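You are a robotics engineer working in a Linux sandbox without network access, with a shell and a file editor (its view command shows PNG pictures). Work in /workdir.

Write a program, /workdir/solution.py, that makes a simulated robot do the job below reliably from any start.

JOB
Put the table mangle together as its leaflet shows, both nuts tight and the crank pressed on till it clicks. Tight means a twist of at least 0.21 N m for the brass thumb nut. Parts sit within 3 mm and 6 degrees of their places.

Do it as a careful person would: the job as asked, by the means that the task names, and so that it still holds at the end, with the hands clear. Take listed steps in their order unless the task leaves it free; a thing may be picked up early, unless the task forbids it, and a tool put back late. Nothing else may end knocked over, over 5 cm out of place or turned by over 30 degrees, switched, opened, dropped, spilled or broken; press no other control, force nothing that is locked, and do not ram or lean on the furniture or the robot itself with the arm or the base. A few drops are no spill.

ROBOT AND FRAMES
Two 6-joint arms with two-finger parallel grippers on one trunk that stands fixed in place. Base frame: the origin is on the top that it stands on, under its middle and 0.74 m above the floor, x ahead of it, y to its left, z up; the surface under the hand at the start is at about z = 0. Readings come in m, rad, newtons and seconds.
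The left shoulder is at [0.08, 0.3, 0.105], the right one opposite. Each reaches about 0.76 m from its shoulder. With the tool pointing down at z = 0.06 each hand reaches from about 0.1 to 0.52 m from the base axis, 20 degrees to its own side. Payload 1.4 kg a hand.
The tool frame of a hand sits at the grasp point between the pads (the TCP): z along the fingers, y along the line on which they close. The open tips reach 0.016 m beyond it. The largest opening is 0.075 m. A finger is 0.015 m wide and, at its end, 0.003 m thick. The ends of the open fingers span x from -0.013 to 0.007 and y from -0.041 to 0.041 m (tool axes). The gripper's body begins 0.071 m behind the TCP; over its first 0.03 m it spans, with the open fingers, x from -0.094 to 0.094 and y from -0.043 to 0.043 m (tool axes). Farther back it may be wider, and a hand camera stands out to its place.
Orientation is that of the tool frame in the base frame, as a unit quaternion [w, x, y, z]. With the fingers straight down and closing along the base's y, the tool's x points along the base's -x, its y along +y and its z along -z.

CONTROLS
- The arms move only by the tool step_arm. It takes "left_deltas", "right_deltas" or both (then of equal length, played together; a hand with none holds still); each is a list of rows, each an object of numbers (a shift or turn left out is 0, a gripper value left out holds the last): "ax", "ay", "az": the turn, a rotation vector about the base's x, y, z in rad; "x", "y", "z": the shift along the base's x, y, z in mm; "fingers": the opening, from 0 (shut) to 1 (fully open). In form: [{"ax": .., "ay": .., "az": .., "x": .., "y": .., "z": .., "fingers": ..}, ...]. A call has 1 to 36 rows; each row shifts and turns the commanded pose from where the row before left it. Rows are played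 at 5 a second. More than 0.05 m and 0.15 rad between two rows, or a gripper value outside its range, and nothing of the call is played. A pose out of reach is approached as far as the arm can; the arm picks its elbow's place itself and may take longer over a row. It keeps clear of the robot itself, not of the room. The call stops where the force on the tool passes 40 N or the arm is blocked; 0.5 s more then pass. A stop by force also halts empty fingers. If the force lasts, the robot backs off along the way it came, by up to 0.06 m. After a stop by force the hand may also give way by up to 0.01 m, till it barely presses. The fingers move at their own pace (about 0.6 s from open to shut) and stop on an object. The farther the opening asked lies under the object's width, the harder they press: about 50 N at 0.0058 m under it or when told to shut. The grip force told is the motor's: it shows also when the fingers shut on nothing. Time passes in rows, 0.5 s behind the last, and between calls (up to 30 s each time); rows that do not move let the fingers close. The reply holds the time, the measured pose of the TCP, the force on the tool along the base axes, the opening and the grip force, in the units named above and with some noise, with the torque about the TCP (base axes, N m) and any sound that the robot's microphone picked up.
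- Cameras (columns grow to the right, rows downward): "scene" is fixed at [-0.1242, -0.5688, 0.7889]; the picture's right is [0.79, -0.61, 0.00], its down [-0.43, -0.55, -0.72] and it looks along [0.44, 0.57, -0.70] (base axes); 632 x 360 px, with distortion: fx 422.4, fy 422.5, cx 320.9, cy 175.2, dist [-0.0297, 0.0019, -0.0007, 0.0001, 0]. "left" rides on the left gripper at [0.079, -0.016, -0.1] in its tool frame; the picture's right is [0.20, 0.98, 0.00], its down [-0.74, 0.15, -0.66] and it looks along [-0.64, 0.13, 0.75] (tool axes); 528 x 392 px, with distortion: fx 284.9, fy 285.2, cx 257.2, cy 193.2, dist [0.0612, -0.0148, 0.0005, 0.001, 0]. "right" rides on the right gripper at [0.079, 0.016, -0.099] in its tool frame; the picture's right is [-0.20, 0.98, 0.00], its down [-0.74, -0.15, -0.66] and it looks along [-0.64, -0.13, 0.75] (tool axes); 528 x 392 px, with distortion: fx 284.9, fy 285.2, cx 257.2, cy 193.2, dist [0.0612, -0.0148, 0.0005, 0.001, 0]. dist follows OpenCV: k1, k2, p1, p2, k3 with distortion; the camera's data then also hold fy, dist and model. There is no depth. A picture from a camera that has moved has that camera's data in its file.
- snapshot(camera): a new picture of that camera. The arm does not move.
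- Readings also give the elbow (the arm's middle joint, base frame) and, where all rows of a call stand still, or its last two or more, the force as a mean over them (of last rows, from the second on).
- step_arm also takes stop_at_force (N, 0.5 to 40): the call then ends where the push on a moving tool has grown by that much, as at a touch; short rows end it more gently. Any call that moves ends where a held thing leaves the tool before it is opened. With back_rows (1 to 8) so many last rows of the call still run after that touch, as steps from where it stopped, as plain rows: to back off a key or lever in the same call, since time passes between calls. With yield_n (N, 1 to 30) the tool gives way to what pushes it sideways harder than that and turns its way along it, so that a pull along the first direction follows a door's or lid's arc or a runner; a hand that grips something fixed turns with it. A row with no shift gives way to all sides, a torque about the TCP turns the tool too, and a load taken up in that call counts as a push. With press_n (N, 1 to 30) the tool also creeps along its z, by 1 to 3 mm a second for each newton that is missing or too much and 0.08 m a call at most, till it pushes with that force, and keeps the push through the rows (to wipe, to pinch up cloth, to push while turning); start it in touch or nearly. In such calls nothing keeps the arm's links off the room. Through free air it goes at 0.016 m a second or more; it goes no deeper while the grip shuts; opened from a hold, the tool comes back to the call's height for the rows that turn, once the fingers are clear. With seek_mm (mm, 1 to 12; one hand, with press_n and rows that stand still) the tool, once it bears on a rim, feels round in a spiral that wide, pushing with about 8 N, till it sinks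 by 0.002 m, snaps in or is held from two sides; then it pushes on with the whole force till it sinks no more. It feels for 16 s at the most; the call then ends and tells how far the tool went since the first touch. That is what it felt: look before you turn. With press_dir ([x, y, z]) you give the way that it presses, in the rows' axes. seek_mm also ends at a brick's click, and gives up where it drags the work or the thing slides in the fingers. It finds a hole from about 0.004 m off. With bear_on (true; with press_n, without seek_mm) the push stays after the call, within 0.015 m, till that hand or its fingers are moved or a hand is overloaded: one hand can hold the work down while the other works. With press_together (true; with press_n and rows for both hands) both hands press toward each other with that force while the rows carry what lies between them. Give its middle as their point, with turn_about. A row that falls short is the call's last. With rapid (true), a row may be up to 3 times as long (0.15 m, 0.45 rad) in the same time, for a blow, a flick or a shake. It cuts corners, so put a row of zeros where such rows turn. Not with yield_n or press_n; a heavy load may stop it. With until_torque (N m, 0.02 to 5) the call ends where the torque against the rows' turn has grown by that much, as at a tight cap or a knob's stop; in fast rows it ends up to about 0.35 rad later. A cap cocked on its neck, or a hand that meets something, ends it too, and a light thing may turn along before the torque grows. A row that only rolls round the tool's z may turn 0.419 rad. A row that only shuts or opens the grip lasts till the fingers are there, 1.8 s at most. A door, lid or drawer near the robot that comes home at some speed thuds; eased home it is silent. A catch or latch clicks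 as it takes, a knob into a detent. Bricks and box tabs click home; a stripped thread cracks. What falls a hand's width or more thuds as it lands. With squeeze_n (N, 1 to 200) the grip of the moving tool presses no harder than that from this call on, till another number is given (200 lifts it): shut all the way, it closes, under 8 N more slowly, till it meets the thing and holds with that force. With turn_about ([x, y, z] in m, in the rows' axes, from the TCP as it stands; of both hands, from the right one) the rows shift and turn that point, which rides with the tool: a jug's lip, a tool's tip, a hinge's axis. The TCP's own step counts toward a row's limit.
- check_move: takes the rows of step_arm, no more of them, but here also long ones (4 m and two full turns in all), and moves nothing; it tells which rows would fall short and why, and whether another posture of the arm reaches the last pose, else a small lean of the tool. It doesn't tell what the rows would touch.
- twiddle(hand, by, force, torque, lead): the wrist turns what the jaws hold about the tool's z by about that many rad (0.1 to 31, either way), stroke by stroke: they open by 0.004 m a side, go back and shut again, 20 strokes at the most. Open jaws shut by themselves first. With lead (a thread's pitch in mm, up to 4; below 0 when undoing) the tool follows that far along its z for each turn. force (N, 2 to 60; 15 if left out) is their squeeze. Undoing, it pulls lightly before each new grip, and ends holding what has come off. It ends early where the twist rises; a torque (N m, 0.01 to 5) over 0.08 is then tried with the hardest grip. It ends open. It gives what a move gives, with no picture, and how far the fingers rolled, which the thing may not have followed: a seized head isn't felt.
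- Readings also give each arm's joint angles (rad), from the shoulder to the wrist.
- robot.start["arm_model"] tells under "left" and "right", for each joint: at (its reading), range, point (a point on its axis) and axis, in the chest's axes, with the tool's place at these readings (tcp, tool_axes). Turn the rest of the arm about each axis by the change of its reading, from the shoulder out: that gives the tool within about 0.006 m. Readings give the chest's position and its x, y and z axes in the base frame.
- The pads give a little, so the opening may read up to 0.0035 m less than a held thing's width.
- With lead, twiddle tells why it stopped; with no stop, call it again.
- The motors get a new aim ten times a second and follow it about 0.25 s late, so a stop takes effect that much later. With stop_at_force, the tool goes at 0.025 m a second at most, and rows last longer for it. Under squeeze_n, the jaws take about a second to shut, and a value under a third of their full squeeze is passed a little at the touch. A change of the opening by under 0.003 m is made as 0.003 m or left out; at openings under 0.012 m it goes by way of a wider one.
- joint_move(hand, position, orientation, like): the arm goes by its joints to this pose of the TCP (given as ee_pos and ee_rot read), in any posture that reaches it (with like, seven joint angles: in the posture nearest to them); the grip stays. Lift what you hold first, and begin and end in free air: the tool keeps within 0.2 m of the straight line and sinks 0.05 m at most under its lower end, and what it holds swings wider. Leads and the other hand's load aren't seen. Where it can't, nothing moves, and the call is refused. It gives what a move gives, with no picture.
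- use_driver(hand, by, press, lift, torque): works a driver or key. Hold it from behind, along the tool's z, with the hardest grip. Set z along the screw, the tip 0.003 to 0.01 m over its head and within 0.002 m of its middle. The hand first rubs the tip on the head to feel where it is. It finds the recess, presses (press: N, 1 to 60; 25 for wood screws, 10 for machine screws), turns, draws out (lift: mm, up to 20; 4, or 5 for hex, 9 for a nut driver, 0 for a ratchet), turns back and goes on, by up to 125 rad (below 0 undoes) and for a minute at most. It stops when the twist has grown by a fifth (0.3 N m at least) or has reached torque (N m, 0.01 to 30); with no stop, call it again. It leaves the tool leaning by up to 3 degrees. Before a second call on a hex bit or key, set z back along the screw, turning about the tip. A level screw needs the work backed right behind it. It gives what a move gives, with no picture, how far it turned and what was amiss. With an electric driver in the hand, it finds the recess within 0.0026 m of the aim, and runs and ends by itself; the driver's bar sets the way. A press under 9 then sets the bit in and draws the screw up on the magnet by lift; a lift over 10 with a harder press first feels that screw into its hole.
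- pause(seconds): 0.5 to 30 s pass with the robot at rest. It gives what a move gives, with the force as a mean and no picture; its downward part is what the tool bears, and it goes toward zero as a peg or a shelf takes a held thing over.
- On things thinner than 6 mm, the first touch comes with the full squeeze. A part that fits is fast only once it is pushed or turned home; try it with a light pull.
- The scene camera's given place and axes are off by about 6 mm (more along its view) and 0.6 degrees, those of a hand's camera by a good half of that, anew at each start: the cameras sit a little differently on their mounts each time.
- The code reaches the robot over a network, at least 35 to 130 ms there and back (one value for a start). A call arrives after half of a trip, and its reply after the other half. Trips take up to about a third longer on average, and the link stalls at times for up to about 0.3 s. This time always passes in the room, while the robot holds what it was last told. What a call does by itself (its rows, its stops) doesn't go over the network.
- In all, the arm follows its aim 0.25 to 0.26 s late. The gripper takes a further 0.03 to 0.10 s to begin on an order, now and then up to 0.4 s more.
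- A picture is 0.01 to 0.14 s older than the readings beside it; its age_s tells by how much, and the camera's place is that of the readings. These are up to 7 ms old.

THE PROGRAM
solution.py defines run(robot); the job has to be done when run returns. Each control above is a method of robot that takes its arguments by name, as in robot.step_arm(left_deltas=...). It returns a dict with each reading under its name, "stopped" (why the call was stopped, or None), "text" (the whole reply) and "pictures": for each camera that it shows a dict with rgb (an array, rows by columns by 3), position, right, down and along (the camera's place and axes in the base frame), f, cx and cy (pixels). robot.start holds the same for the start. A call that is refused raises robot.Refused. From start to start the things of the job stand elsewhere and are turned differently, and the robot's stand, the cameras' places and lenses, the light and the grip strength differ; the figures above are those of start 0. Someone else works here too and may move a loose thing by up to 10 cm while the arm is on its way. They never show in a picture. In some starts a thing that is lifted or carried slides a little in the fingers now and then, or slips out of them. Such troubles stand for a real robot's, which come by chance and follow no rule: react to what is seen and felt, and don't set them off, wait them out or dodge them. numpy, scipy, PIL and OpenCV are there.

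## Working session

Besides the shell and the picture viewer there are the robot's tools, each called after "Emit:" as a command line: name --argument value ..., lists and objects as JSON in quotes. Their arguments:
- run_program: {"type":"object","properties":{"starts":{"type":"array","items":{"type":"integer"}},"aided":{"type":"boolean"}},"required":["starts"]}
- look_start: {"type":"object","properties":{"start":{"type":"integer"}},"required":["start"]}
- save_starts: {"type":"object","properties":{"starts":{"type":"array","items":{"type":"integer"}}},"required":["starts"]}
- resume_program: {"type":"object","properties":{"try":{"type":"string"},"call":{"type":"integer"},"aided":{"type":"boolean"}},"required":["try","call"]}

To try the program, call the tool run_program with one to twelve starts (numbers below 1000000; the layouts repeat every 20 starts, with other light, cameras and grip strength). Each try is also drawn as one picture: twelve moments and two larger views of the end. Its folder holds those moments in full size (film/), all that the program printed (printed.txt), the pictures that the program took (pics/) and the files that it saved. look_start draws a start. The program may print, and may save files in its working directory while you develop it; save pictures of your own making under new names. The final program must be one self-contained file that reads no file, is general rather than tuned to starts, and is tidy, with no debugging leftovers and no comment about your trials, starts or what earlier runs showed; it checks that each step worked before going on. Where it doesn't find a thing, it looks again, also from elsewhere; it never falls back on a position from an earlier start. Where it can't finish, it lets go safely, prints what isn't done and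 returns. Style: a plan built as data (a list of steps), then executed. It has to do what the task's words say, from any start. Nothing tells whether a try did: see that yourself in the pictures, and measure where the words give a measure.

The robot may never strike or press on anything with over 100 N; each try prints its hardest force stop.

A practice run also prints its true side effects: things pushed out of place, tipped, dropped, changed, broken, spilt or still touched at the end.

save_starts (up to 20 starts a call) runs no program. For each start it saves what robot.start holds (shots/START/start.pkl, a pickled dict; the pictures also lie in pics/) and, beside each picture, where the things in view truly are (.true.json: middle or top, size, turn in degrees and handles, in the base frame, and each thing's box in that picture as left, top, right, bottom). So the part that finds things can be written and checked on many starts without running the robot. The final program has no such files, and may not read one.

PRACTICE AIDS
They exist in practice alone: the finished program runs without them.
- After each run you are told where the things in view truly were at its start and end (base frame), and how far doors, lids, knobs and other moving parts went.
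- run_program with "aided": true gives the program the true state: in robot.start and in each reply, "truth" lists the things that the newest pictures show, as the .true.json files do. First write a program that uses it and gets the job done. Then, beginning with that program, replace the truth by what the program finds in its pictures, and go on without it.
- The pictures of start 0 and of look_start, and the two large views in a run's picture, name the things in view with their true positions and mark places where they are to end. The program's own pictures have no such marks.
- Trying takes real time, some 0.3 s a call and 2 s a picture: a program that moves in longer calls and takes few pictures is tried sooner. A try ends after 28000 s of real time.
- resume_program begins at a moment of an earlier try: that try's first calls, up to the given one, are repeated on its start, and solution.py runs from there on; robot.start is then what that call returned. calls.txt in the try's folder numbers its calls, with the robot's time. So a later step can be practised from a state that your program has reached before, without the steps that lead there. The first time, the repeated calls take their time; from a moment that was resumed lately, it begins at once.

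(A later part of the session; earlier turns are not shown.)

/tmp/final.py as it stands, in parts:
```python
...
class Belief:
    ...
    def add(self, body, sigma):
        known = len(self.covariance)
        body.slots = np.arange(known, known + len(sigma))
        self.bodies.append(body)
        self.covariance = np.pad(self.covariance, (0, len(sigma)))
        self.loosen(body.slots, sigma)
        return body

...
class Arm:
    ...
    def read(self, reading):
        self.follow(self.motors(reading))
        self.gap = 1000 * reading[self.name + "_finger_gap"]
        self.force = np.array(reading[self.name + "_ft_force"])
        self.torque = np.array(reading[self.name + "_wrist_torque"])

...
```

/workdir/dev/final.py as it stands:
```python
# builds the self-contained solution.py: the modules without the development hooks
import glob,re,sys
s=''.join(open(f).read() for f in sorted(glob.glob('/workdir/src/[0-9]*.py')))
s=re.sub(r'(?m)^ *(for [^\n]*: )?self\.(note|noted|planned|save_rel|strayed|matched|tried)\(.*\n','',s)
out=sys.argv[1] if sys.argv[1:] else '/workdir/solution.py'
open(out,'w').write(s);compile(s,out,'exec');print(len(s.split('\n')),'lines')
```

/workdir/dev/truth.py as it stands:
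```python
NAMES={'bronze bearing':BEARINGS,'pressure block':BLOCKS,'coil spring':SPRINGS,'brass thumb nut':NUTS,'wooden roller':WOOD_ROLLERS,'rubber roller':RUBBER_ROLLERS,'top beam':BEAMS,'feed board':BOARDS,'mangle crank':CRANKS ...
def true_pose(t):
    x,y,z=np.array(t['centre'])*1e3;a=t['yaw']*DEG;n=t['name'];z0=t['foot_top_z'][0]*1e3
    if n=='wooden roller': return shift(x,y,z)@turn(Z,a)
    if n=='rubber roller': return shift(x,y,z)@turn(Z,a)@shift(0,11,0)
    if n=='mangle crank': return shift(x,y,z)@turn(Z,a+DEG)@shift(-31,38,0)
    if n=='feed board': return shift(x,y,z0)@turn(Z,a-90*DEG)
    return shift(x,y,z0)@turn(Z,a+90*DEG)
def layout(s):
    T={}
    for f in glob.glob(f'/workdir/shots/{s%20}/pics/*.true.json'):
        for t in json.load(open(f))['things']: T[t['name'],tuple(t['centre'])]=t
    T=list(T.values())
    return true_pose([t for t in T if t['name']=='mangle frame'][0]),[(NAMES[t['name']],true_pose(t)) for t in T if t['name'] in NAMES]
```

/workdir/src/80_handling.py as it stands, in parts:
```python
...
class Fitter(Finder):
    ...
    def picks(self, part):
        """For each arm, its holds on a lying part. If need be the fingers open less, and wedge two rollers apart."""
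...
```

```bash
cd /workdir; tail -c 900 solution.py; for r in 029_start300 030_start313; do echo == $r; grep -E "^STEP|^TROUBLE|PLAN|AGREED|NUDGE" runs/$r/log.txt | cut -c1-130; done
```

```text
: builtins.print('DONE')
        carry_out(j,Step('withdraw',Assembler.withdraw))
    except Exception: log(traceback.format_exc());builtins.print('CRASH',traceback.format_exc(limit=-1))
    j.report()
DROPS={};RNG=np.random.default_rng(start_number());RESUME=None;LAST=99
def PATCH(j): pass
_C={300:(6,271,WOOD_ROLLERS,(298,-36,150),8),313:(6,253,WOOD_ROLLERS,(384,-45,200),8),309:(6,262,WOOD_ROLLERS,(308,-21,150),8),505:(19,1218,CRANKS,(400,-135,60),21),508:(19,1113,CRANKS,(327,-117,150),21),512:(18,1084,BOARDS,(326,12,200),19)}[start_number()]
RESUME=('/workdir/runs/028_start%d/ck_%d.pkl'%(start_number(),_C[0]),_C[0]);LAST=_C[4]
def PATCH(j):
    j.robot.n=_C[1]
    for a in j.arms.values(): a.link=a.motors(j.robot.start);a.read(j.robot.start);a.lose_aim()
    part=[p for p in j.parts if p.kind is _C[2] and p.seat is None][0];j.suppose(part,None,shift(*_C[3]),sigmas(20,20));j.miss(part)
== 029_start300
STEP 6 fit the wooden roller #271 t0
   AGREED [275, 277, 281] wooden roller 26.1s ['[239.8 -31.8  30.8] [0.4 0.2 7.2]']
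  PLAN 1.1 R [] w44 pick 33/0.72 seat 33/0.29
  PLAN 0.4 R [] w44 pick held seat 33/0.29
STEP 7 fit the rubber roller #331 t714
  PLAN 0.7 L [] w44 pick 15/0.54 seat 33/0.33
  PLAN 0.4 L [] w44 pick held seat 33/0.32
== 030_start313
STEP 6 fit the wooden roller #253 t0
   AGREED [260, 262, 265] wooden roller 19.5s ['[349.5 -44.6  20.6] [ 0.1  0.1 -3.7]']
  NUDGE wooden roller [349.5 -44.5  20.5] [ 0.1  0.1 -3.7]
TROUBLE #265 fit the wooden roller: the wooden roller can neither be taken nor pushed 
    log('  NUDGE',part.name,short(part.placed()));super().nudge(part)
   AGREED [267, 269, 271] wooden roller 14.9s ['[349.  -44.2  20.6] [ 0.4 -0.1 -3.8]']
  NUDGE wooden roller [349.1 -44.2  21. ] [-0.1 -0.1 -3.8]
TROUBLE #271 fit the wooden roller: the wooden roller can neither be taken nor pushed 
    log('  NUDGE',part.name,short(part.placed()));super().nudge(part)
   AGREED [273, 275, 277] wooden roller 19.1s ['[349.3 -44.6  20.8] [ 0.1 -0.2 -3.7]']
  NUDGE wooden roller [349.4 -44.5  20.8] [-0.  -0.2 -3.8]
TROUBLE #277 fit the wooden roller: the wooden roller can neither be taken nor pushed 
    log('  NUDGE',part.name,short(part.placed()));super().nudge(part)
   AGREED [279, 281, 283] wooden roller 16.1s ['[348.9 -44.9  21.8] [-0.1 -0.4 -3.8]']
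  PLAN 1.0 R [] w44 pick 15/0.56 seat 33/0.42
  PLAN 0.4 R [] w44 pick held seat 33/0.42
STEP 7 fit the rubber roller #333 t775
  PLAN 0.7 R [] w44 pick 15/0.56 seat 33/0.42
  PLAN 0.4 R [] w44 pick held seat 33/0.42
```

Emit:
resume_program --try "028_start508" --call 1113

```text
start 508: the program ran to its end; ended at 2348 s after 145 calls; force stops 0; side effects: none; picture: runs/031_start508/film.png
truly, at the start (base frame, m): mangle frame middle [0.391, 0.123, 0.091], turned -87.0 degrees; bronze bearing middle [0.204, -0.167, 0.016], turned -72.0 degrees; pressure block middle [0.252, -0.203, 0.023], turned -92.0 degrees; coil spring middle [0.306, -0.205, 0.017], turned -92.0 degrees; bronze bearing middle [0.204, -0.293, 0.016], turned 142.0 degrees; pressure block middle [0.249, -0.275, 0.023], turned -92.0 degrees; coil spring middle [0.303, -0.277, 0.017], turned -92.0 degrees; wooden roller middle [0.178, 0.058, 0.032], turned 1.0 degrees; rubber roller middle [0.254, 0.049, 0.032], turned 1.0 degrees; feed board middle [0.291, 0.449, 0.015], turned -4.0 degrees; feed board middle [0.285, 0.369, 0.015], turned -4.0 degrees; top beam middle [0.297, 0.54, 0.02], turned -4.0 degrees; brass thumb nut middle [0.358, -0.207, 0.012], turned -92.0 degrees; brass thumb nut middle [0.355, -0.279, 0.012], turned -92.0 degrees; mangle crank middle [0.424, -0.245, 0.015], turned -3.0 degrees; small parts tray middle [0.315, -0.241, 0.006], turned -92.0 degrees
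truly, at the end (base frame, m): mangle frame middle [0.391, 0.123, 0.091], turned -87.0 degrees; pressure block middle [0.398, 0.0, 0.121], turned -87.0 degrees; bronze bearing middle [0.385, 0.248, 0.046], turned -87.0 degrees; pressure block middle [0.386, 0.248, 0.121], turned 93.0 degrees; coil spring middle [0.388, 0.248, 0.14], turned -19.0 degrees; wooden roller middle [0.392, 0.122, 0.058], turned 3.0 degrees; rubber roller middle [0.391, 0.114, 0.102], turned 3.0 degrees; feed board middle [0.339, 0.12, 0.077], turned -87.0 degrees; feed board middle [0.444, 0.127, 0.077], turned 93.0 degrees; top beam middle [0.39, 0.124, 0.171], turned -87.0 degrees; brass thumb nut middle [0.363, 0.246, 0.173], turned 31.0 degrees; brass thumb nut middle [0.42, 0.001, 0.173], turned -81.0 degrees
DONE
```

Emit:
resume_program --try "028_start505" --call 1218

```text
start 505: the program ran to its end; ended at 2584 s after 191 calls; force stops 0; side effects: none; picture: runs/032_start505/film.png
truly, at the start (base frame, m): mangle frame middle [0.446, 0.106, 0.091], turned -89.0 degrees; bronze bearing middle [0.265, -0.242, 0.016], turned 8.0 degrees; pressure block middle [0.325, -0.209, 0.023], turned -91.0 degrees; coil spring middle [0.379, -0.209, 0.017], turned -91.0 degrees; bronze bearing middle [0.161, -0.303, 0.012], turned 120.0 degrees; pressure block middle [0.324, -0.281, 0.023], turned -91.0 degrees; coil spring middle [0.378, -0.281, 0.017], turned -91.0 degrees; wooden roller middle [0.232, 0.049, 0.032], turned 0.0 degrees; rubber roller middle [0.308, 0.038, 0.032], turned 0.0 degrees; feed board middle [0.319, 0.417, 0.015], turned -3.0 degrees; feed board middle [0.315, 0.337, 0.015], turned -3.0 degrees; top beam middle [0.323, 0.509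, 0.02], turned -3.0 degrees; brass thumb nut middle [0.431, -0.21, 0.012], turned -91.0 degrees; brass thumb nut middle [0.43, -0.282, 0.012], turned -91.0 degrees; mangle crank middle [0.499, -0.246, 0.015], turned -2.0 degrees; small parts tray middle [0.389, -0.245, 0.006], turned -91.0 degrees
truly, at the end (base frame, m): mangle frame middle [0.446, 0.106, 0.091], turned -89.0 degrees; bronze bearing middle [0.444, 0.23, 0.046], turned -89.0 degrees; pressure block middle [0.444, 0.23, 0.121], turned 91.0 degrees; coil spring middle [0.441, 0.23, 0.14], turned 10.0 degrees; wooden roller middle [0.446, 0.108, 0.058], turned 1.0 degrees; rubber roller middle [0.447, 0.097, 0.102], turned 1.0 degrees; feed board middle [0.394, 0.104, 0.077], turned -89.0 degrees; feed board middle [0.498, 0.107, 0.077], turned 91.0 degrees; top beam middle [0.445, 0.107, 0.171], turned -89.0 degrees
DONE
```

Emit:
resume_program --try "028_start512" --call 1084

```text
start 512: the program ran to its end; ended at 2134 s after 86 calls; force stops 0; side effects: none; picture: runs/033_start512/film.png
truly, at the start (base frame, m): mangle frame middle [0.45, 0.03, 0.091], turned -91.0 degrees; bronze bearing middle [0.262, -0.356, 0.016], turned -136.0 degrees; pressure block middle [0.317, -0.284, 0.023], turned -88.0 degrees; coil spring middle [0.371, -0.282, 0.017], turned -88.0 degrees; bronze bearing middle [0.119, -0.427, 0.012], turned -4.0 degrees; pressure block middle [0.32, -0.356, 0.023], turned -88.0 degrees; coil spring middle [0.374, -0.354, 0.017], turned -88.0 degrees; wooden roller middle [0.228, 0.005, 0.032], turned 3.0 degrees; rubber roller middle [0.304, -0.002, 0.032], turned 3.0 degrees; feed board middle [0.316, 0.325, 0.015], turned -2.0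 degrees; feed board middle [0.313, 0.245, 0.015], turned -2.0 degrees; top beam middle [0.32, 0.417, 0.02], turned -2.0 degrees; brass thumb nut middle [0.423, -0.28, 0.012], turned -88.0 degrees; brass thumb nut middle [0.426, -0.352, 0.012], turned -88.0 degrees; mangle crank middle [0.493, -0.313, 0.015], turned 1.0 degrees; small parts tray middle [0.383, -0.318, 0.006], turned -88.0 degrees
truly, at the end (base frame, m): mangle frame middle [0.45, 0.03, 0.091], turned -91.0 degrees; pressure block middle [0.449, -0.094, 0.121], turned -91.0 degrees; coil spring middle [0.446, -0.094, 0.14], turned -64.0 degrees; pressure block middle [0.451, 0.154, 0.121], turned 89.0 degrees; wooden roller middle [0.45, 0.032, 0.058], turned -1.0 degrees; rubber roller middle [0.451, 0.021, 0.102], turned -1.0 degrees; feed board middle [0.398, 0.031, 0.077], turned -91.0 degrees; feed board middle [0.502, 0.029, 0.077], turned 89.0 degrees; top beam middle [0.45, 0.031, 0.171], turned -91.0 degrees; brass thumb nut middle [0.429, 0.154, 0.173], turned -57.0 degrees; brass thumb nut middle [0.472, -0.094, 0.173], turned -71.0 degrees; mangle crank middle [0.493, -0.313, 0.015], turned 1.0 degrees
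DONE
```

```bash
cd /workdir; for r in 031_start508 032_start505 033_start512; do echo == $r; grep -E "^STEP|^TROUBLE|  PLAN|AGREED|  NUDGE|  PUT|REL seat" runs/$r/log.txt | grep -v "log('" | cut -c1-130; done
rm -rf dev/src_033; cp -r src dev/src_033
```

```text
== 031_start508
STEP 19 fit the crank #1113 t0
   AGREED [1117, 1120, 1123] crank 16.0s ['[ 342.3 -133.     2.9] [-90.6   8.8  13.6]']
  PLAN 3.4 R [] w22 pick 46/0.32 seat 45/0.64
  PLAN 3.0 R [] w22 pick held seat 47/0.60
  REL seat True crank [   0.4 -147.3  102.3] [ 0.6 93.3  2.2]
STEP 20 press the crank on #1215 t2278
== 032_start505
STEP 19 fit the crank #1218 t0
   AGREED [1222, 1224, 1226] crank 15.6s ['[ 425.3 -142.2   22.1] [ -1.4   8.3 -12. ]']
  PLAN 1.9 RR [(125, -143, 10)] w22 pick 7/0.20 seat 25/0.29
TROUBLE #1242 fit the crank: no way to bring the crank to its place 
TROUBLE #1242 fit the crank: no way to bring the crank to its place 
  PUT crank [212.5 -19.1  24.9] [ 0.  0. 45.] lean 0
   AGREED [1255, 1257, 1259] crank 12.8s []
   AGREED [1274, 1276, 1278] crank 14.2s ['[214.6 -17.8  16.5] [-8.9  2.6 44.5]']
  PLAN 1.8 LR [(320, 13, 16)] w22 pick 7/0.31 seat 25/0.29
  PLAN 1.3 LR [(320, 13, 16)] w22 pick held seat 25/0.29
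  PUT crank [320.   13.   16.9] [  -0.    -0.  -112.5] lean 0
  PLAN 0.9 R [] w22 pick 20/0.44 seat 25/0.29
  PLAN 0.5 R [] w22 pick held seat 25/0.29
  REL seat True crank [  -0.2 -150.5  103. ] [ 2.7 87.7  1.8]
STEP 20 press the crank on #1360 t2511
== 033_start512
STEP 18 fit the rear feed board #1084 t0
   AGREED [1096, 1099, 1102] feed board 41.0s ['[297.6  -0.3   5.3] [-0.  -1.3  0.7]']
  PLAN 2.0 LR [(305, -33, 22)] w12 pick 5/0.29 seat 65/0.23
  PLAN 1.7 LR [(305, -33, 22)] w12 pick held seat 65/0.23
  PUT feed board [306.  -33.   22.7] [-9.6 -0.3  3.4] lean 0
  PLAN 1.3 R [] w12 pick 55/0.58 seat 65/0.23
  PLAN 0.8 R [] w12 pick held seat 65/0.29
  REL seat True feed board [51.5 -0.2 65.8] [ 0.1 -0.3 -0.3]
```

```bash
cd /workdir; cat src/85_fastening.py; sed -n 1,22p src/10_geometry.py; sed -n 75,171p src/60_planning.py
```

```text
# ----------------------------------------------------------------------------
# Screwing nuts down and pressing the crank on
# ----------------------------------------------------------------------------

NUT_PINCH = 14.0
NUT_GAP, LIGHT_SQUEEZE, FIRM_SQUEEZE = 40.0, 12.0, 30.0
TIGHT_TWIST = 0.25
BACKING, HARDEST_PUSH = 12.0, 36.0
BEARING_STEP = 5 * DEG
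Stroke = namedtuple("Stroke", "worth arm tool start sweep")


class Assembler(Fitter):
    def best_stroke(self, nut, seat):
        """The longest clockwise sweep that a hand can make round a stud at all the nut's heights, or the next best."""
        bearings = np.arange(0, -2 * math.pi, -BEARING_STEP)
        turns = np.array([turn(Z, bearing) for bearing in bearings])
        axes = [self.frame.placed() @ seat.pose @ shift(z=height) for height in (TIGHT_Z - THREAD_Z, 5)]
        strokes = []
        for arm in self.arms.values():
            space = self.space(arm, (nut,), parked=True)
            for tilt in np.arange(-70, 71, 10) * DEG:
                tool = shift(z=NUT_PINCH) @ turn(Y, math.pi + tilt) @ shift(z=-PAD)
                joints = np.array([arm.solve(axis @ turns @ tool) for axis in axes])
                good = (arm.room(joints).min(0) > 0.08) & (np.abs(joints[..., 4]).max(0) < 1.15)
                if good.any():
                    good[good] = space.clearance(joints[:, good].reshape(-1, 6), 40).reshape(2, -1).min(0) > 2.5
                for first in np.flatnonzero(good & ~np.roll(good, 1)):
                    sweep = (np.roll(good, -first).argmin() - 1) * BEARING_STEP
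                    spare = max(0.0, sweep - 2.6) / 2
                    strokes.append(Stroke(min(sweep, 2.6) - 0.3 * abs(tilt), arm, tool, bearings[first] - spare, sweep - 2 * spare))
        if not strokes:
            raise Trouble("the nut is out of reach")
        return sorted(strokes, key=lambda stroke: -stroke.worth)[self.attempt // 2 % len(strokes)]

    def on_nut(self, nut, seat, stroke, bearing, lift=0.0):
        height = relative(self.frame, nut)[2, 3] + lift
        return self.frame.placed() @ shift(*seat.pose[:2, 3], height) @ turn(Z, bearing) @ stroke.tool

    def twist(self, arm, nut):
        """The torque against a clockwise turn of the nut, in N m."""
        lever = (arm.placed() - nut.placed())[:3, 3] / 1000
        return arm.torque[2] + np.cross(lever, arm.force)[2]

    def sweep(self, nut, seat, stroke, start, end, lift, **options):
        tools = [self.on_nut(nut, seat, stroke, bearing, lift) for bearing in spread(start, end, 0.12)[1:]]
        if tools:
            self.play(stroke.arm, stroke.arm.solve(np.array(tools)), **options)

    def tighten(self, seat):
        """Run a nut down its stud stroke by stroke, and turn it firmly till it stands the twist."""
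        nut = next(part for part in self.parts if part.seat is seat)
        stroke = self.best_stroke(nut, seat)
        arm, end = stroke.arm, stroke.start - stroke.sweep
        way_in = max(np.linspace(stroke.start, end, 9), key=lambda bearing: arm.room(arm.solve(self.on_nut(nut, seat, stroke, bearing, 30))))
        self.park(self.other(arm))
        self.travel(arm, arm.solve(self.on_nut(nut, seat, stroke, way_in, 30)), NUT_GAP)
        arm.escape = arm.placed()
        self.look(arm, nut)
        self.straight(arm, self.on_nut(nut, seat, stroke, way_in), 4)
        self.sweep(nut, seat, stroke, way_in, stroke.start, 0)
        free, squeeze, tight = [0.1], LIGHT_SQUEEZE, False
        for count in range(int(14 * math.pi / stroke.sweep) + 14):
            self.belief.widen(nut, nut.wobble(sigmas((0, 0, 0.4), 0)))
            self.look(arm, nut)
            self.settle(arm, self.on_nut(nut, seat, stroke, stroke.start), 0.8, 3)
            height = relative(self.frame, nut)[2, 3]
            if height < TIGHT_Z + 0.7 or count * stroke.sweep > 13 * math.pi:
                squeeze = min(max(FIRM_SQUEEZE, squeeze + 2), 45)
            self.set_fingers(arm, 0, squeeze_n=squeeze)
            if abs(arm.gap - 27.2) > 2.5:
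                raise Trouble("the fingers did not close on the nut as they should")
            marks, twists = np.linspace(stroke.start, end, 3 if squeeze == LIGHT_SQUEEZE else 9), []
            for last, bearing in zip(marks, marks[1:]):
                self.sweep(nut, seat, stroke, last, bearing, -1.5, free=False)
                twists.append(self.twist(arm, nut))
                tight = squeeze > LIGHT_SQUEEZE and twists[-1] > np.median(free) + TIGHT_TWIST
                if tight:
                    break
            self.note('k%d z %.1f sq %d twist %s' % (count, height, squeeze, np.round(twists, 2)), arm, arm.placed())
            free += twists * (squeeze == LIGHT_SQUEEZE)
            self.set_fingers(arm, NUT_GAP)
            if tight:
                break
            self.sweep(nut, seat, stroke, bearing, stroke.start, 0)
        self.look(arm, nut)
        self.straight(arm, self.on_nut(nut, seat, stroke, bearing, 10))
        self.sweep(nut, seat, stroke, bearing, way_in, 10)
        self.straight(arm, arm.escape)
        arm.escape = None
        if not tight or relative(self.frame, nut)[2, 3] > TIGHT_Z + 2.5:
            raise Trouble("the nut is not down and tight")

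    def best_poke(self, arm, point, way):
        """The tool's pose for pushing at a point along a way with the shut fingertips."""
        tools = pokes(point, way)
        joints = np.array([arm.solve(shift(*-back * way) @ tools) for back in (8, 30, -12)])
        rows = np.flatnonzero(arm.room(joints).min(0) > 0.12)
        leads = np.array([arm.lead(joints[0, row], 30 * way, FINGERTIP) for row in rows]).reshape(-1, 6)
        costs = np.linalg.norm(leads, axis=1) + (arm.room(joints[0, rows] + leads) < 0.05)
        rows, costs = rows[np.argsort(costs)[:80]], np.sort(costs)[:80]
        clear = self.space(arm, parked=True).clearance(joints[:2, rows].reshape(-1, 6), 0).reshape(2, -1).min(0) > 2.5
        if not clear.any():
            raise Blocked("no way to push there")
        return tools[rows[clear][0]]

    def touch(self, arm, body, point, way):
        """Set the shut fingertips against a point of a body; returns the tool's pose there."""
        tool = self.best_poke(arm, apply(body.placed(), point), way)
        self.travel(arm, arm.solve(shift(*-30 * way) @ tool), 0)
        arm.escape = arm.placed()
        for back in (14, 6):
            self.look(arm, body)
            tool = shift(*apply(body.placed(), point) - apply(tool, FINGERTIP)) @ tool
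            self.settle(arm, shift(*-back * way) @ tool, loose=way)
        self.straight(arm, tool, 2, free=False)
        return tool

    def push(self, arm, tool, way, start, end):
        """Change the force of fingertips that rest on something, in N."""
        joints = arm.solve(tool)
        leads = np.array([arm.lead(joints, force * way, FINGERTIP) for force in np.linspace(start, end, 5)[1:]])
        self.play(arm, [joints] * len(leads), free=False, leads=leads)

    def press_crank(self, seat):
        """Press the crank on till it clicks, while the other hand holds the frame against the push."""
        crank, way = next(part for part in self.parts if part.seat is seat), self.frame.placed()[:3, 1]
        left, right, backing = self.arms["left"], self.arms["right"], None
        if self.clicks:
            return
        self.park(right)
        with suppress(Blocked):
            backing = self.touch(left, self.frame, (-20, 135.6, 90), -way)
        if backing is None:
            self.park(left)
        tool = aim = self.touch(right, crank, -24 * Y, way)
        if backing is not None:
            self.push(left, backing, -way, 0, BACKING)
            self.note('back', left, backing)
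        for force in spread(0, HARDEST_PUSH, 4)[1:]:
            self.push(right, aim, way, force - 4, force)
            self.note('push %d' % force, right, tool)
            off = apply(right.placed() - tool, FINGERTIP)
            if self.clicks or off @ way > 14:
                break
            aim = shift(*-0.7 * (off - (off @ way) * way)) @ aim
        self.push(right, tool, way, force, 0)
        if backing is not None:
            self.push(left, backing, -way, BACKING, 0)
        self.recover(False)
        self.belief.widen(self.frame, self.frame.straying())
        self.belief.widen(crank, crank.wobble(seated_doubt(seat)))
        self.look(right, crank)
        self.save_rel('pressed', crank)
        if not self.clicks:
            raise Trouble("the crank has not clicked")
import math
from collections import namedtuple
from contextlib import suppress
from dataclasses import dataclass
from functools import cached_property, lru_cache
from itertools import product

import cv2
import numpy as np
from scipy.sparse.csgraph import dijkstra
from scipy.spatial import ConvexHull, cKDTree
from scipy.spatial.distance import cdist
from scipy.spatial.transform import Rotation

# ----------------------------------------------------------------------------
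# Poses (4 x 4 matrices; lengths in mm, angles in rad)
# ----------------------------------------------------------------------------

DEG = math.pi / 180
X, Y, Z = np.eye(3)


        joints = a + np.outer(parts, b - a)
        return all((self.clearance(joints[k::5], gap, load) >= needed[k::5]).all()
                   for k in (2, 0, 4, 1, 3) if k < len(parts))

    def waypoints(self, start, goal, scatter):
        """Random postures round two ends and between them, mostly higher up."""
        parts = np.clip(DICE.uniform(-0.15, 1.15, (700, 1)), 0, 1)
        lifts = DICE.uniform(0, 0.7, parts.shape) * (0, -0.7, 0, -0.6, 0, 0)
        ways = [start + parts * (goal - start) + lifts + scatter * DICE.normal(size=(len(parts), 6)) * (0.5, 1, 1, 1, 1, 1)]
        for tool in link_poses(self.arm.parent.local, np.array([start, goal]))[-1]:
            steps = [30 * Z, 60 * Z, 100 * Z, *DICE.normal(40 * Z, 45, (50, 3))]
            ways.append(self.arm.solve(np.array([shift(*step) @ tool for step in steps])))
        ways = np.vstack(ways)
        return ways[self.arm.room(ways) > 0.04]

    def route(self, start, goal, gap, load, margin):
        """Postures to pass through on a clear way, or None."""
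        first, last = np.minimum(self.clearance(np.array([start, goal]), gap, load) - 1, margin)
        if self.passable(start, goal, gap, load, (first, margin, last)):
            return [goal]
        ways = self.waypoints(start, goal, DICE.uniform(0.2, 0.4))
        rooms = np.concatenate([self.clearance(batch, gap, load) for batch in np.array_split(ways, 8)])
        ways, rooms = np.vstack([start, goal, ways[rooms > margin + 2]]), np.r_[FAR, FAR, rooms[rooms > margin + 2]]

        @lru_cache(maxsize=None)
        def clear(a, b):
            return self.passable(ways[a], ways[b], gap, load, (first if a == 0 else margin, margin, last if b == 1 else margin))

        costs = cdist(ways * LEVER, ways * LEVER, "cityblock") ** 1.6 * (1 + 20 / rooms + 20 / rooms[:, None])
        for _ in range(150):
            before, chain = dijkstra(costs, indices=0, return_predecessors=True)[1], [1]
            while chain[0] > 0:
                chain.insert(0, before[chain[0]])
            if chain[0] < 0:
                break
            blocked = [(a, b) for a, b in zip(chain, chain[1:]) if not clear(a, b)]
            if not blocked:
                for index in range(len(chain) - 2, 0, -1):
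                    if clear(chain[index - 1], chain[index + 1]):
                        del chain[index]
                return list(ways[chain[1:]])
            for a, b in blocked:
                costs[a] *= np.where(np.abs(ways - ways[b]) @ LEVER < 150, 1.5, 1)
                costs[a, b] = 0
        return None


def joint_path(arm, start, postures, pace=1.0):
    """Joint angles row by row through the postures, easing in and out."""
    points = np.array([start, *postures])
    fine = np.vstack([np.linspace(a, b, 40, endpoint=False) for a, b in zip(points, points[1:])] + [points[-1:]])
    tools = link_poses(arm.parent.local, fine)[-1]
    steps = np.array([apart(a, b) for a, b in zip(tools, tools[1:])]) / (36 * pace, 0.11 * pace)
    effort = np.r_[0, np.cumsum(np.maximum(steps.max(1), np.abs(np.diff(fine, axis=0)).max(1) / (0.14 * pace)) + 1e-9)]
    count = int(math.ceil(effort[-1])) + 2
    speeds = np.minimum(1, np.minimum(np.arange(count) + 0.6, np.arange(count)[::-1] + 0.4) / 1.6)
    marks = np.cumsum(speeds) / speeds.sum() * effort[-1]
    return np.stack([np.interp(marks, effort, column) for column in fine.T], 1)


def viewpoints(arm, target, distances):
    """Joint angles from which the camera sees a point just beyond the fingertips, or beside them."""
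    rays = [(unit([0, -0.2, 1]), 15), (unit([-0.6, -0.3, 1]), 40), (unit([0.6, -0.3, 1]), 40)]
    rolls = np.array([turn(Z, roll) @ turn(unit(np.cross(ray, Z)), math.acos(ray[2]))
                      for ray, step in rays for roll in np.arange(0, 360, step) * DEG]) @ inverse(arm.camera.local)
    eyes = np.array([shift(*target) @ turn(Z, bearing) @ turn(Y, (90 + dip) * DEG) @ shift(z=-distance)
                     for bearing in np.arange(0, 360, 15) * DEG for dip in (12, 25, 40, 55, 70) for distance in distances])
    joints = arm.solve(eyes[:, None] @ rolls)
    return joints[(arm.room(joints) > 0.08) & (np.abs(joints[..., 0]) < 2.1)]


@lru_cache(maxsize=None)
def open_sight(hand):
    """On a grid of directions from the camera: which of them pass the open fingers and the palm."""
    flat = np.stack(np.meshgrid(np.arange(-45, 46), np.arange(-33, 34), indexing="ij"), -1).reshape(-1, 2) / 50
    back = inverse(camera_mount(hand))
    depth = cast_all([(fingers_solid(FULL_GAP), back), (OWN_PALM, back)], unit(np.c_[flat, np.ones(len(flat))]))[0]
    passing = np.isinf(depth).reshape(91, 67).astype(np.uint8)
    return cv2.erode(passing, np.ones((7, 7)), borderType=cv2.BORDER_CONSTANT, borderValue=0).astype(bool)


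def unhidden(hand, seen):
    """Which points, in the camera's frame, show well inside the picture and beside the fingers."""
    cells = np.clip(np.round(50 * seen[..., :2] / np.maximum(seen[..., 2:], 1)) + (45, 33), 0, (90, 66)).astype(int)
    return open_sight(hand)[cells[..., 0], cells[..., 1]] & (seen[..., 2] > 40)


def sharpness(doubt, marks, eyes, shown):
    """How well a body's marks would be known after seeing those that show from each eye, on a log scale."""
    slopes = np.array([np.c_[np.eye(3), np.cross(np.eye(3), mark).T] for mark in marks])
    squares = slopes.swapaxes(1, 2) @ slopes
    rays = marks - eyes[:, None]
    weights = shown / (0.2 + (0.005 * np.linalg.norm(rays, axis=2)) ** 2) / 2
    along = np.einsum("mna,nai->mni", unit(rays), slopes)
    information = np.einsum("mn,nij->mij", weights, squares) - (along * weights[..., None]).swapaxes(1, 2) @ along
    left = np.linalg.inv(np.eye(6) + doubt @ information) @ doubt
    return -0.5 * np.log(np.einsum("mij,ji->m", left, squares.mean(0)))
```

```bash
cd /workdir; cat > dev/lint.py <<'E'
import ast,sys,re,collections,builtins
f=sys.argv[1];src=open(f).read();tree=ast.parse(src)
loads=collections.Counter(n.id for n in ast.walk(tree) if isinstance(n,ast.Name) and isinstance(n.ctx,ast.Load))
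attrs=collections.Counter(n.attr for n in ast.walk(tree) if isinstance(n,ast.Attribute) and isinstance(n.ctx,ast.Load))
top=set()
for n in tree.body:
    names=[n.name] if isinstance(n,(ast.FunctionDef,ast.ClassDef)) else [a.asname or a.name for a in n.names] if isinstance(n,(ast.Import,ast.ImportFrom)) else [m.id for m in ast.walk(n) if isinstance(m,ast.Name) and isinstance(m.ctx,ast.Store)]
    for k in names:
        if k in top and not isinstance(n,ast.Assign): print('twice',k)
        top.add(k)
        if not loads[k] and k!='run': print('unused global',k)
for c in [n for n in tree.body if isinstance(n,ast.ClassDef)]:
    for m in c.body:
        if isinstance(m,ast.FunctionDef) and not m.name.startswith('__') and not attrs[m.name]: print('unused method',c.name,m.name)
stored={n.attr for n in ast.walk(tree) if isinstance(n,ast.Attribute) and isinstance(n.ctx,ast.Store)}
print('unread attributes',sorted(a for a in stored if not attrs[a]))
defined=stored|{n.name for n in ast.walk(tree) if isinstance(n,ast.FunctionDef)}
print('undefined self.',sorted({n.attr for n in ast.walk(tree) if isinstance(n,ast.Attribute) and isinstance(n.value,ast.Name) and n.value.id=='self' and n.attr not in defined}))
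allstores={n.id for n in ast.walk(tree) if isinstance(n,ast.Name) and isinstance(n.ctx,ast.Store)}|{a.arg for a in ast.walk(tree) if isinstance(a,ast.arg)}|{n.name for n in ast.walk(tree) if isinstance(n,(ast.FunctionDef,ast.ExceptHandler))}|top
print('undefined names',[k for k in loads if k not in allstores and not hasattr(builtins,k)])
for fn in [n for n in ast.walk(tree) if isinstance(n,ast.FunctionDef)]:
    l={n.id for n in ast.walk(fn) if isinstance(n,ast.Name) and isinstance(n.ctx,ast.Load)}
    s={n.id for n in ast.walk(fn) if isinstance(n,ast.Name) and isinstance(n.ctx,ast.Store)}|{a.arg for a in fn.args.args}
    u=s-l-{'_','self'}
    if u: print('unused local',fn.name,u)
for n in ast.walk(tree):
    if isinstance(n,ast.Call) and getattr(n.func,'id','')=='namedtuple':
        u=[k for k in n.args[1].value.split() if not attrs[k]]
        if u: print('unread fields',n.args[0].value,u)
L=src.split('\n');W=int(sys.argv[2])
print(len(L),'lines;',{w:sum(len(l)>w for l in L) for w in (110,120,125,130)})
if sys.argv[3:]:
    for i,l in enumerate(L):
        if len(l)>W: print(i+1,len(l),l)
E
python3 dev/final.py /tmp/final.py; python3 dev/lint.py /tmp/final.py 120 v; grep -n "open(\|pickle\|import os\|print(" /tmp/final.py
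```

```text
2859 lines
unused global wrap
unused global TIP
unread attributes ['flips']
undefined self. ['cells', 'xs', 'ys']
undefined names []
unread fields Errand ['part', 'hand', 'index']
2859 lines; {110: 148, 120: 37, 125: 10, 130: 4}
361 121     return Solid([box((-25, 25), (-100, 100), (0, 8), "wood"), box((13.5, 25), (-60, 60), (8, 22), "wood"), *holes], 2.5)
382 130 BLOCK = Solid(notched(26.5, 0, "white") + [Rod(26.5 * Z, 35.8 * Z, 4.5, "white", True), Rod(35.8 * Z, 38 * Z, 3.1, "white")], 1.3)
460 123             return self.mask("white") * np.clip((level / np.maximum(wide, cv2.medianBlur(coarse, 61)) - 1.08) / 0.14, 0, 1)
475 123         return cv2.GaussianBlur(np.dstack([(dx * dx - dy * dy).sum(2) / usual, 2 * (dx * dy).sum(2) / usual]), (0, 0), 0.8)
561 124     places[:, 1:-1] += PROFILE_STEP * np.clip(0.5 * (after - before) / np.maximum(2 * middle - before - after, 1e-6), -1, 1)
624 124     return max(fits, key=lambda fit: fit.support * (fit.count >= FEW_EDGES) * min(1, fit.count / (0.7 * fits[0].count + 1)))
778 123     return [Hull((np.array(corners) + gap / 2 * Y) * (1, side, 1), "grey") for corners in (tip + knee, knee + root + foot)]
1039 124         scatter = np.array([solve_joints(base, self.aim @ motion(step)) - command for step in np.diag(AIM_SIGMA)])[:, moved]
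1123 125         needed = np.minimum(margins[1], np.minimum(margins[0] + 0.15 * span * parts, margins[2] + 0.15 * span * (1 - parts)))
1132 124         ways = [start + parts * (goal - start) + lifts + scatter * DICE.normal(size=(len(parts), 6)) * (0.5, 1, 1, 1, 1, 1)]
1150 128             return self.passable(ways[a], ways[b], gap, load, (first if a == 0 else margin, margin, last if b == 1 else margin))
1190 123                      for bearing in np.arange(0, 360, 15) * DEG for dip in (12, 25, 40, 55, 70) for distance in distances])
1283 124         return np.where((cdist(pinches, pinches) < 0.01) & (angles < (LEAN if self.size < 50 else 0.01)), 5 * angles, UNFIT)
1445 121         clear = space.clearance(joints[:, rows, column].reshape(-1, 6), gap, floor=floor).reshape(len(joints), -1).min(0)
1468 123         best = holds(space, kind, fitting, frame @ pose, lambda tools: [shift(*step) @ tools for step in steps], 0, NARROW)
1558 123         placed = [(thing.solid, thing.placed()) for thing in self.things if thing is not arm.load and thing not in without]
1618 123         route = next(filter(None, (space.route(arm.joints, joints, arm.gap, load, margin) for margin in (16, 8, 4))), None)
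1676 131             if wide.support > max(fit.support + 0.15, 0.5) and wide.support * wide.count > max(20, 1.25 * fit.support * fit.count):
1786 123     coloured = [piece.distance(solid.surface) for piece in solid.pieces if piece.colour not in ("steel", "hole", "handle")]
1823 122             grain = sample(shot.grain, shot.project(apply(back @ pose, edges.points) + (moves @ back[:3, :3].T)[:, None]))
1873 125     return max([attempt(picture, kind, each) for each in (better, twin)], key=lambda tried: tried[0] + bias * tried[1][1, 1])
1912 125         masked = cv2.dilate(cv2.resize(masked.astype(np.uint8), shot.size, interpolation=cv2.INTER_NEAREST), np.ones((7, 7)))
1920 128             if level < eye[2] and any(thing.solid.distance(apply(inverse(thing.placed()), below)) < 0 for thing in self.things):
1976 130         depths = [thing.solid.distance(apply(inverse(thing.placed()), points)) for thing in self.things if thing is not self.rest]
1981 124         return any(other is kind and np.linalg.norm(apply(pose, kind.middle) - point) < 15 for other, point in self.mirages)
2026 125             found = sorted(self.candidates(picture, kind, near, [part.placed()], True), key=lambda sighting: -sighting.worth)
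2034 125             guesses = [shift(*roller[:2, 3]) @ turn(Z, heading(roller) + angle) @ shift(-CRADLE_X) for angle in (0, math.pi)]
2103 121                     for part in [part for part in missing if part.kind is sighting.kind and part not in self.things][:1]:
2202 124     return off @ seat.out < 3.2 and np.linalg.norm(np.cross(off, seat.out)) < 3.2 and apart(part.local, home)[1] < 6.5 * DEG
2302 121         onward = [shift(*self.frame.placed()[:3, :3] @ step) @ tools[0] for step in seat.attitudes[hold.attitude].onward]
2420 121         for opening, yielding in ((OPENING, [part]), (NARROW, [part]), (NARROW, rollers if part in rollers else [part])):
2461 121         return picks[hand][index], checked[stops[0], hand][chain[1] % count] if stops else places[hand][index], not stops
2481 130         points += [apply(frame, BASE_TOP * Z), *(apply(rest, (0, y, REST_TOP)) for y in (-60, 0, 60) if self.rest in self.things)]
2491 126             spots = np.array([rest @ turn(Z, end) @ shift(side * CRADLE_X, -RAMP_Y) for end in (0, math.pi) for side in BOTH])
2518 132             joints = arm.solve(np.array([raised(arm, tools, LIFT), tools, shift(*push / 2) @ tools, ends, raised(arm, ends, LIFT)]))
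2671 132                     strokes.append(Stroke(min(sweep, 2.6) - 0.3 * abs(tilt), arm, tool, bearings[first] - spare, sweep - 2 * spare))
2695 141         way_in = max(np.linspace(stroke.start, end, 9), key=lambda bearing: arm.room(arm.solve(self.on_nut(nut, seat, stroke, bearing, 30))))
2845:            print(f"{step.title}: {trouble}")
2858:    print("Not done: " + "; ".join(step.title for step in plan) if plan else "The mangle is put together.")
```

```bash
cd /workdir; sed -n 22,154p src/10_geometry.py; sed -n 190,298p src/10_geometry.py
```

```text
def unit(v):
    v = np.asarray(v, float)
    return v / np.maximum(np.linalg.norm(v, axis=-1, keepdims=True), 1e-12)


def shift(x=0.0, y=0.0, z=0.0):
    pose = np.eye(4)
    pose[:3, 3] = x, y, z
    return pose


def turn(axis, angle=1.0):
    pose = np.eye(4)
    pose[:3, :3] = cv2.Rodrigues(np.asarray(axis, float) * angle)[0]
    return pose


def motion(v):
    """The pose of a shift v[:3] and a rotation vector v[3:]."""
    pose = turn(v[3:6])
    pose[:3, 3] = v[:3]
    return pose


def as_motion(pose):
    return np.r_[pose[:3, 3], Rotation.from_matrix(pose[:3, :3]).as_rotvec()]


def inverse(pose):
    back = np.eye(4)
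    back[:3, :3] = pose[:3, :3].T
    back[:3, 3] = -pose[:3, :3].T @ pose[:3, 3]
    return back


def apply(pose, points):
    """Points carried by a pose, or by each pose of a stack."""
    if pose.ndim > 2:
        return np.asarray(points, float) @ pose[..., :3, :3].swapaxes(-1, -2) + pose[..., None, :3, 3]
    return np.asarray(points, float) @ pose[:3, :3].T + pose[:3, 3]


def apart(a, b):
    """Distance and angle between two poses."""
    cosine = ((a[:3, :3] * b[:3, :3]).sum() - 1) / 2
    return np.linalg.norm(a[:3, 3] - b[:3, 3]), math.acos(min(1.0, max(-1.0, cosine)))


def blend(a, b, part):
    step = as_motion(inverse(a) @ b)
    return a @ motion(step * part)


def heading(pose):
    return math.atan2(pose[1, 0], pose[0, 0])


def wrap(angle, period=2 * math.pi):
    return (angle + period / 2) % period - period / 2


def spread(low, high, spacing):
    """Evenly spaced values from low to high, no farther apart than spacing."""
    return np.linspace(low, high, int(math.ceil(abs(high - low) / spacing)) + 1)


def thinned(points, spacing):
    return points[np.unique(np.round(points / spacing), axis=0, return_index=True)[1]]


def across(axis):
    """Two unit vectors at right angles to an axis and to each other."""
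    u = unit(np.cross(axis, X if abs(axis[0]) < 0.8 else Y))
    return u, np.cross(axis, u)


# ----------------------------------------------------------------------------
# Solids made of convex pieces
# ----------------------------------------------------------------------------

SKIN = 0.12


class Hull:
    """A convex polyhedron; a blended one has no edges that show."""

    def __init__(self, corners, colour, blended=False):
        self.corners, self.colour, self.blended = np.array(corners, float), colour, blended
        planes = []
        for plane in ConvexHull(self.corners).equations:
            if not any(np.abs(plane - known).max() < 1e-4 for known in planes):
                planes.append(plane)
        self.planes = np.array(planes)

    def moved(self, pose):
        return Hull(apply(pose, self.corners), self.colour, self.blended)

    def distance(self, points):
        return (points @ self.planes[:, :3].T + self.planes[:, 3]).max(-1)

    def entry(self, eye, rays):
        """Where each ray enters the piece (inf: nowhere)."""
        rate = rays @ self.planes[:, :3].T
        height = self.planes[:, :3] @ eye + self.planes[:, 3] + SKIN
        reach = -height / np.where(np.abs(rate) < 1e-9, 1e-9, rate)
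        near = np.where(rate < 0, reach, -np.inf).max(1)
        far = np.where(rate >= 0, reach, np.inf).min(1)
        return np.where((near < far) & (near > 0), near, np.inf)

    def creases(self, spacing):
        """Points on the edges and the edges' directions."""
        on = np.abs(self.corners @ self.planes[:, :3].T + self.planes[:, 3]) < 1e-3
        points, tangents = [], []
        for i, j in zip(*np.triu_indices(len(self.corners), 1)):
            side = self.corners[j] - self.corners[i]
            if (on[i] & on[j]).sum() >= 2 and np.linalg.norm(side) > 1.5:
                count = max(1, int(np.linalg.norm(side) / spacing))
                points.append(self.corners[i] + np.outer((np.arange(count) + 0.5) / count, side))
                tangents.append(np.tile(unit(side), (count, 1)))
        return np.vstack(points), np.vstack(tangents)

    def surface(self, spacing):
        points = [self.creases(spacing)[0], self.corners]
        for plane in self.planes:
            face = self.corners[np.abs(self.corners @ plane[:3] + plane[3]) < 1e-3]
            axes = np.array(across(plane[:3]))
            spans = [spread(side.min(), side.max(), spacing) for side in axes @ face.T]
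            grid = np.stack(np.meshgrid(*spans), -1).reshape(-1, 2) @ axes - plane[3] * plane[:3]
            points.append(grid[self.distance(grid) < 0.01])
        return np.vstack(points)



    def surface(self, spacing):
        rings = [(self.a + self.axis * along, self.radius) for along in spread(0, self.length, spacing)]
        rings += [(end, radius) for end in (self.a, self.b) for radius in np.arange(0.1, self.radius, spacing)]
        return np.vstack([circle(centre, self.axis, radius, spacing)[0] for centre, radius in rings])

    def outline(self, eye, spacing):
        """Points on the two lines where the bar turns away from the eye."""
        offset = eye - self.a - ((eye - self.a) @ self.axis) * self.axis
        cosine = self.radius / max(np.linalg.norm(offset), 1e-6)
        if cosine > 0.9:
            return np.zeros((0, 3))
        toward, side = unit(offset), np.cross(self.axis, unit(offset))
        count = max(2, int(self.length / spacing))
        line = self.a + np.outer((np.arange(count) + 0.5) / count, self.b - self.a)
        sine = math.sqrt(1 - cosine ** 2)
        return np.vstack([line + self.radius * (cosine * toward + s * sine * side) for s in (-1, 1)])


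def circle(centre, axis, radius, spacing):
    u, v = across(axis)
    angles = np.linspace(0, 2 * math.pi, max(14, int(2 * math.pi * radius / spacing)), endpoint=False)
    cos, sin = np.cos(angles)[:, None], np.sin(angles)[:, None]
    return centre + radius * (cos * u + sin * v), cos * v - sin * u


def box(xs, ys, zs, colour, blended=False):
    return Hull([(x, y, z) for x in xs for y in ys for z in zs], colour, blended)


def prism(profile, ys, colour):
    """A profile in x and z, drawn out along y."""
    return Hull([(x, y, z) for x, z in profile for y in ys], colour)


def bore(centre, axis, radius):
    """The mouth of a hole, as a dark disc that lies in the face."""
    centre, axis = np.array(centre, float), np.array(axis, float)
    return Rod(centre - 0.5 * axis, centre + 0.05 * axis, radius, "hole")


class Solid:
    """A rigid thing: its pieces, and points on the edges that can show in a picture, or on its outline alone."""

    def __init__(self, pieces, spacing, outlined=False):
        self.pieces, self.spacing = pieces, spacing
        self.colours = np.array([piece.colour for piece in pieces] + [""])
        self.blended = np.array([piece.blended or outlined for piece in pieces])
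        self.corners = np.vstack([piece.corners for piece in pieces])
        self.extents = np.ptp(self.corners, axis=0)
        self.spans = np.maximum(np.roll(self.extents, 1), np.roll(self.extents, 2))
        self.middles = np.array([piece.corners.mean(0) for piece in pieces])
        self.radii = np.array([np.linalg.norm(piece.corners - middle, axis=1).max()
                               for piece, middle in zip(pieces, self.middles)])
        found = [self._open_creases(index) for index in range(len(pieces))]
        self.points, self.tangents, self.owners = (np.concatenate(part) for part in zip(*found))

    def _open_creases(self, index):
        """A piece's edges without those that are buried or lie in a flat face."""
        piece = self.pieces[index]
        points, tangents = piece.creases(self.spacing)
        if piece.blended:
            keep = np.zeros(len(points), bool)
        elif piece.colour == "hole":
            keep = (points - piece.a) @ piece.axis > piece.length / 2
        else:
            u = unit(np.cross(tangents, (0.31, 0.57, 0.76)))
            v = np.cross(tangents, u)
            ring = np.stack([points + 0.3 * (math.cos(a) * u + math.sin(a) * v)
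                             for a in np.linspace(0.1, 0.1 + 2 * math.pi, 24, endpoint=False)], 1)
            filled = (self.distance(ring) < 0.02).mean(1)
            keep = (filled < 0.8) & (np.abs(filled - 0.5) > 0.14)
        return points[keep], tangents[keep], np.full(keep.sum(), index)

    @cached_property
    def surface(self):
        return thinned(np.vstack([piece.surface(2.5) for piece in self.pieces]), 1.8)

    @cached_property
    def marks(self):
        """A few points, far apart, that stand for the whole."""
        marks = [self.points[0]]
        for _ in range(23):
            marks.append(self.points[cdist(self.points, marks).min(1).argmax()])
        return np.array(marks)

    def distance(self, points):
        return np.min([piece.distance(points) for piece in self.pieces], 0)

    def cast(self, eye, rays):
        """For unit rays: how far to the first piece, and which it is (-1: none)."""
        depth, which = np.full(len(rays), np.inf), np.full(len(rays), -1)
        offsets = self.middles - eye
        passing = (offsets ** 2).sum(1) - (rays @ offsets.T) ** 2 < self.radii ** 2
        for index in np.flatnonzero(passing.any(0)):
            rows = np.flatnonzero(passing[:, index])
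            entry = self.pieces[index].entry(eye, rays[rows])
            nearer = entry < depth[rows]
            depth[rows[nearer]], which[rows[nearer]] = entry[nearer], index
        return depth, which

    def edges(self, eye):
        """Points, directions and pieces of all edges and outlines, seen or hidden."""
        found = [(self.points, self.tangents, self.owners)]
        for index, piece in enumerate(self.pieces):
            if isinstance(piece, Rod) and piece.length > 2:
                line = piece.outline(eye, self.spacing)
                found.append((line, np.tile(piece.axis, (len(line), 1)), np.full(len(line), index)))
        return (np.concatenate(part) for part in zip(*found))
```

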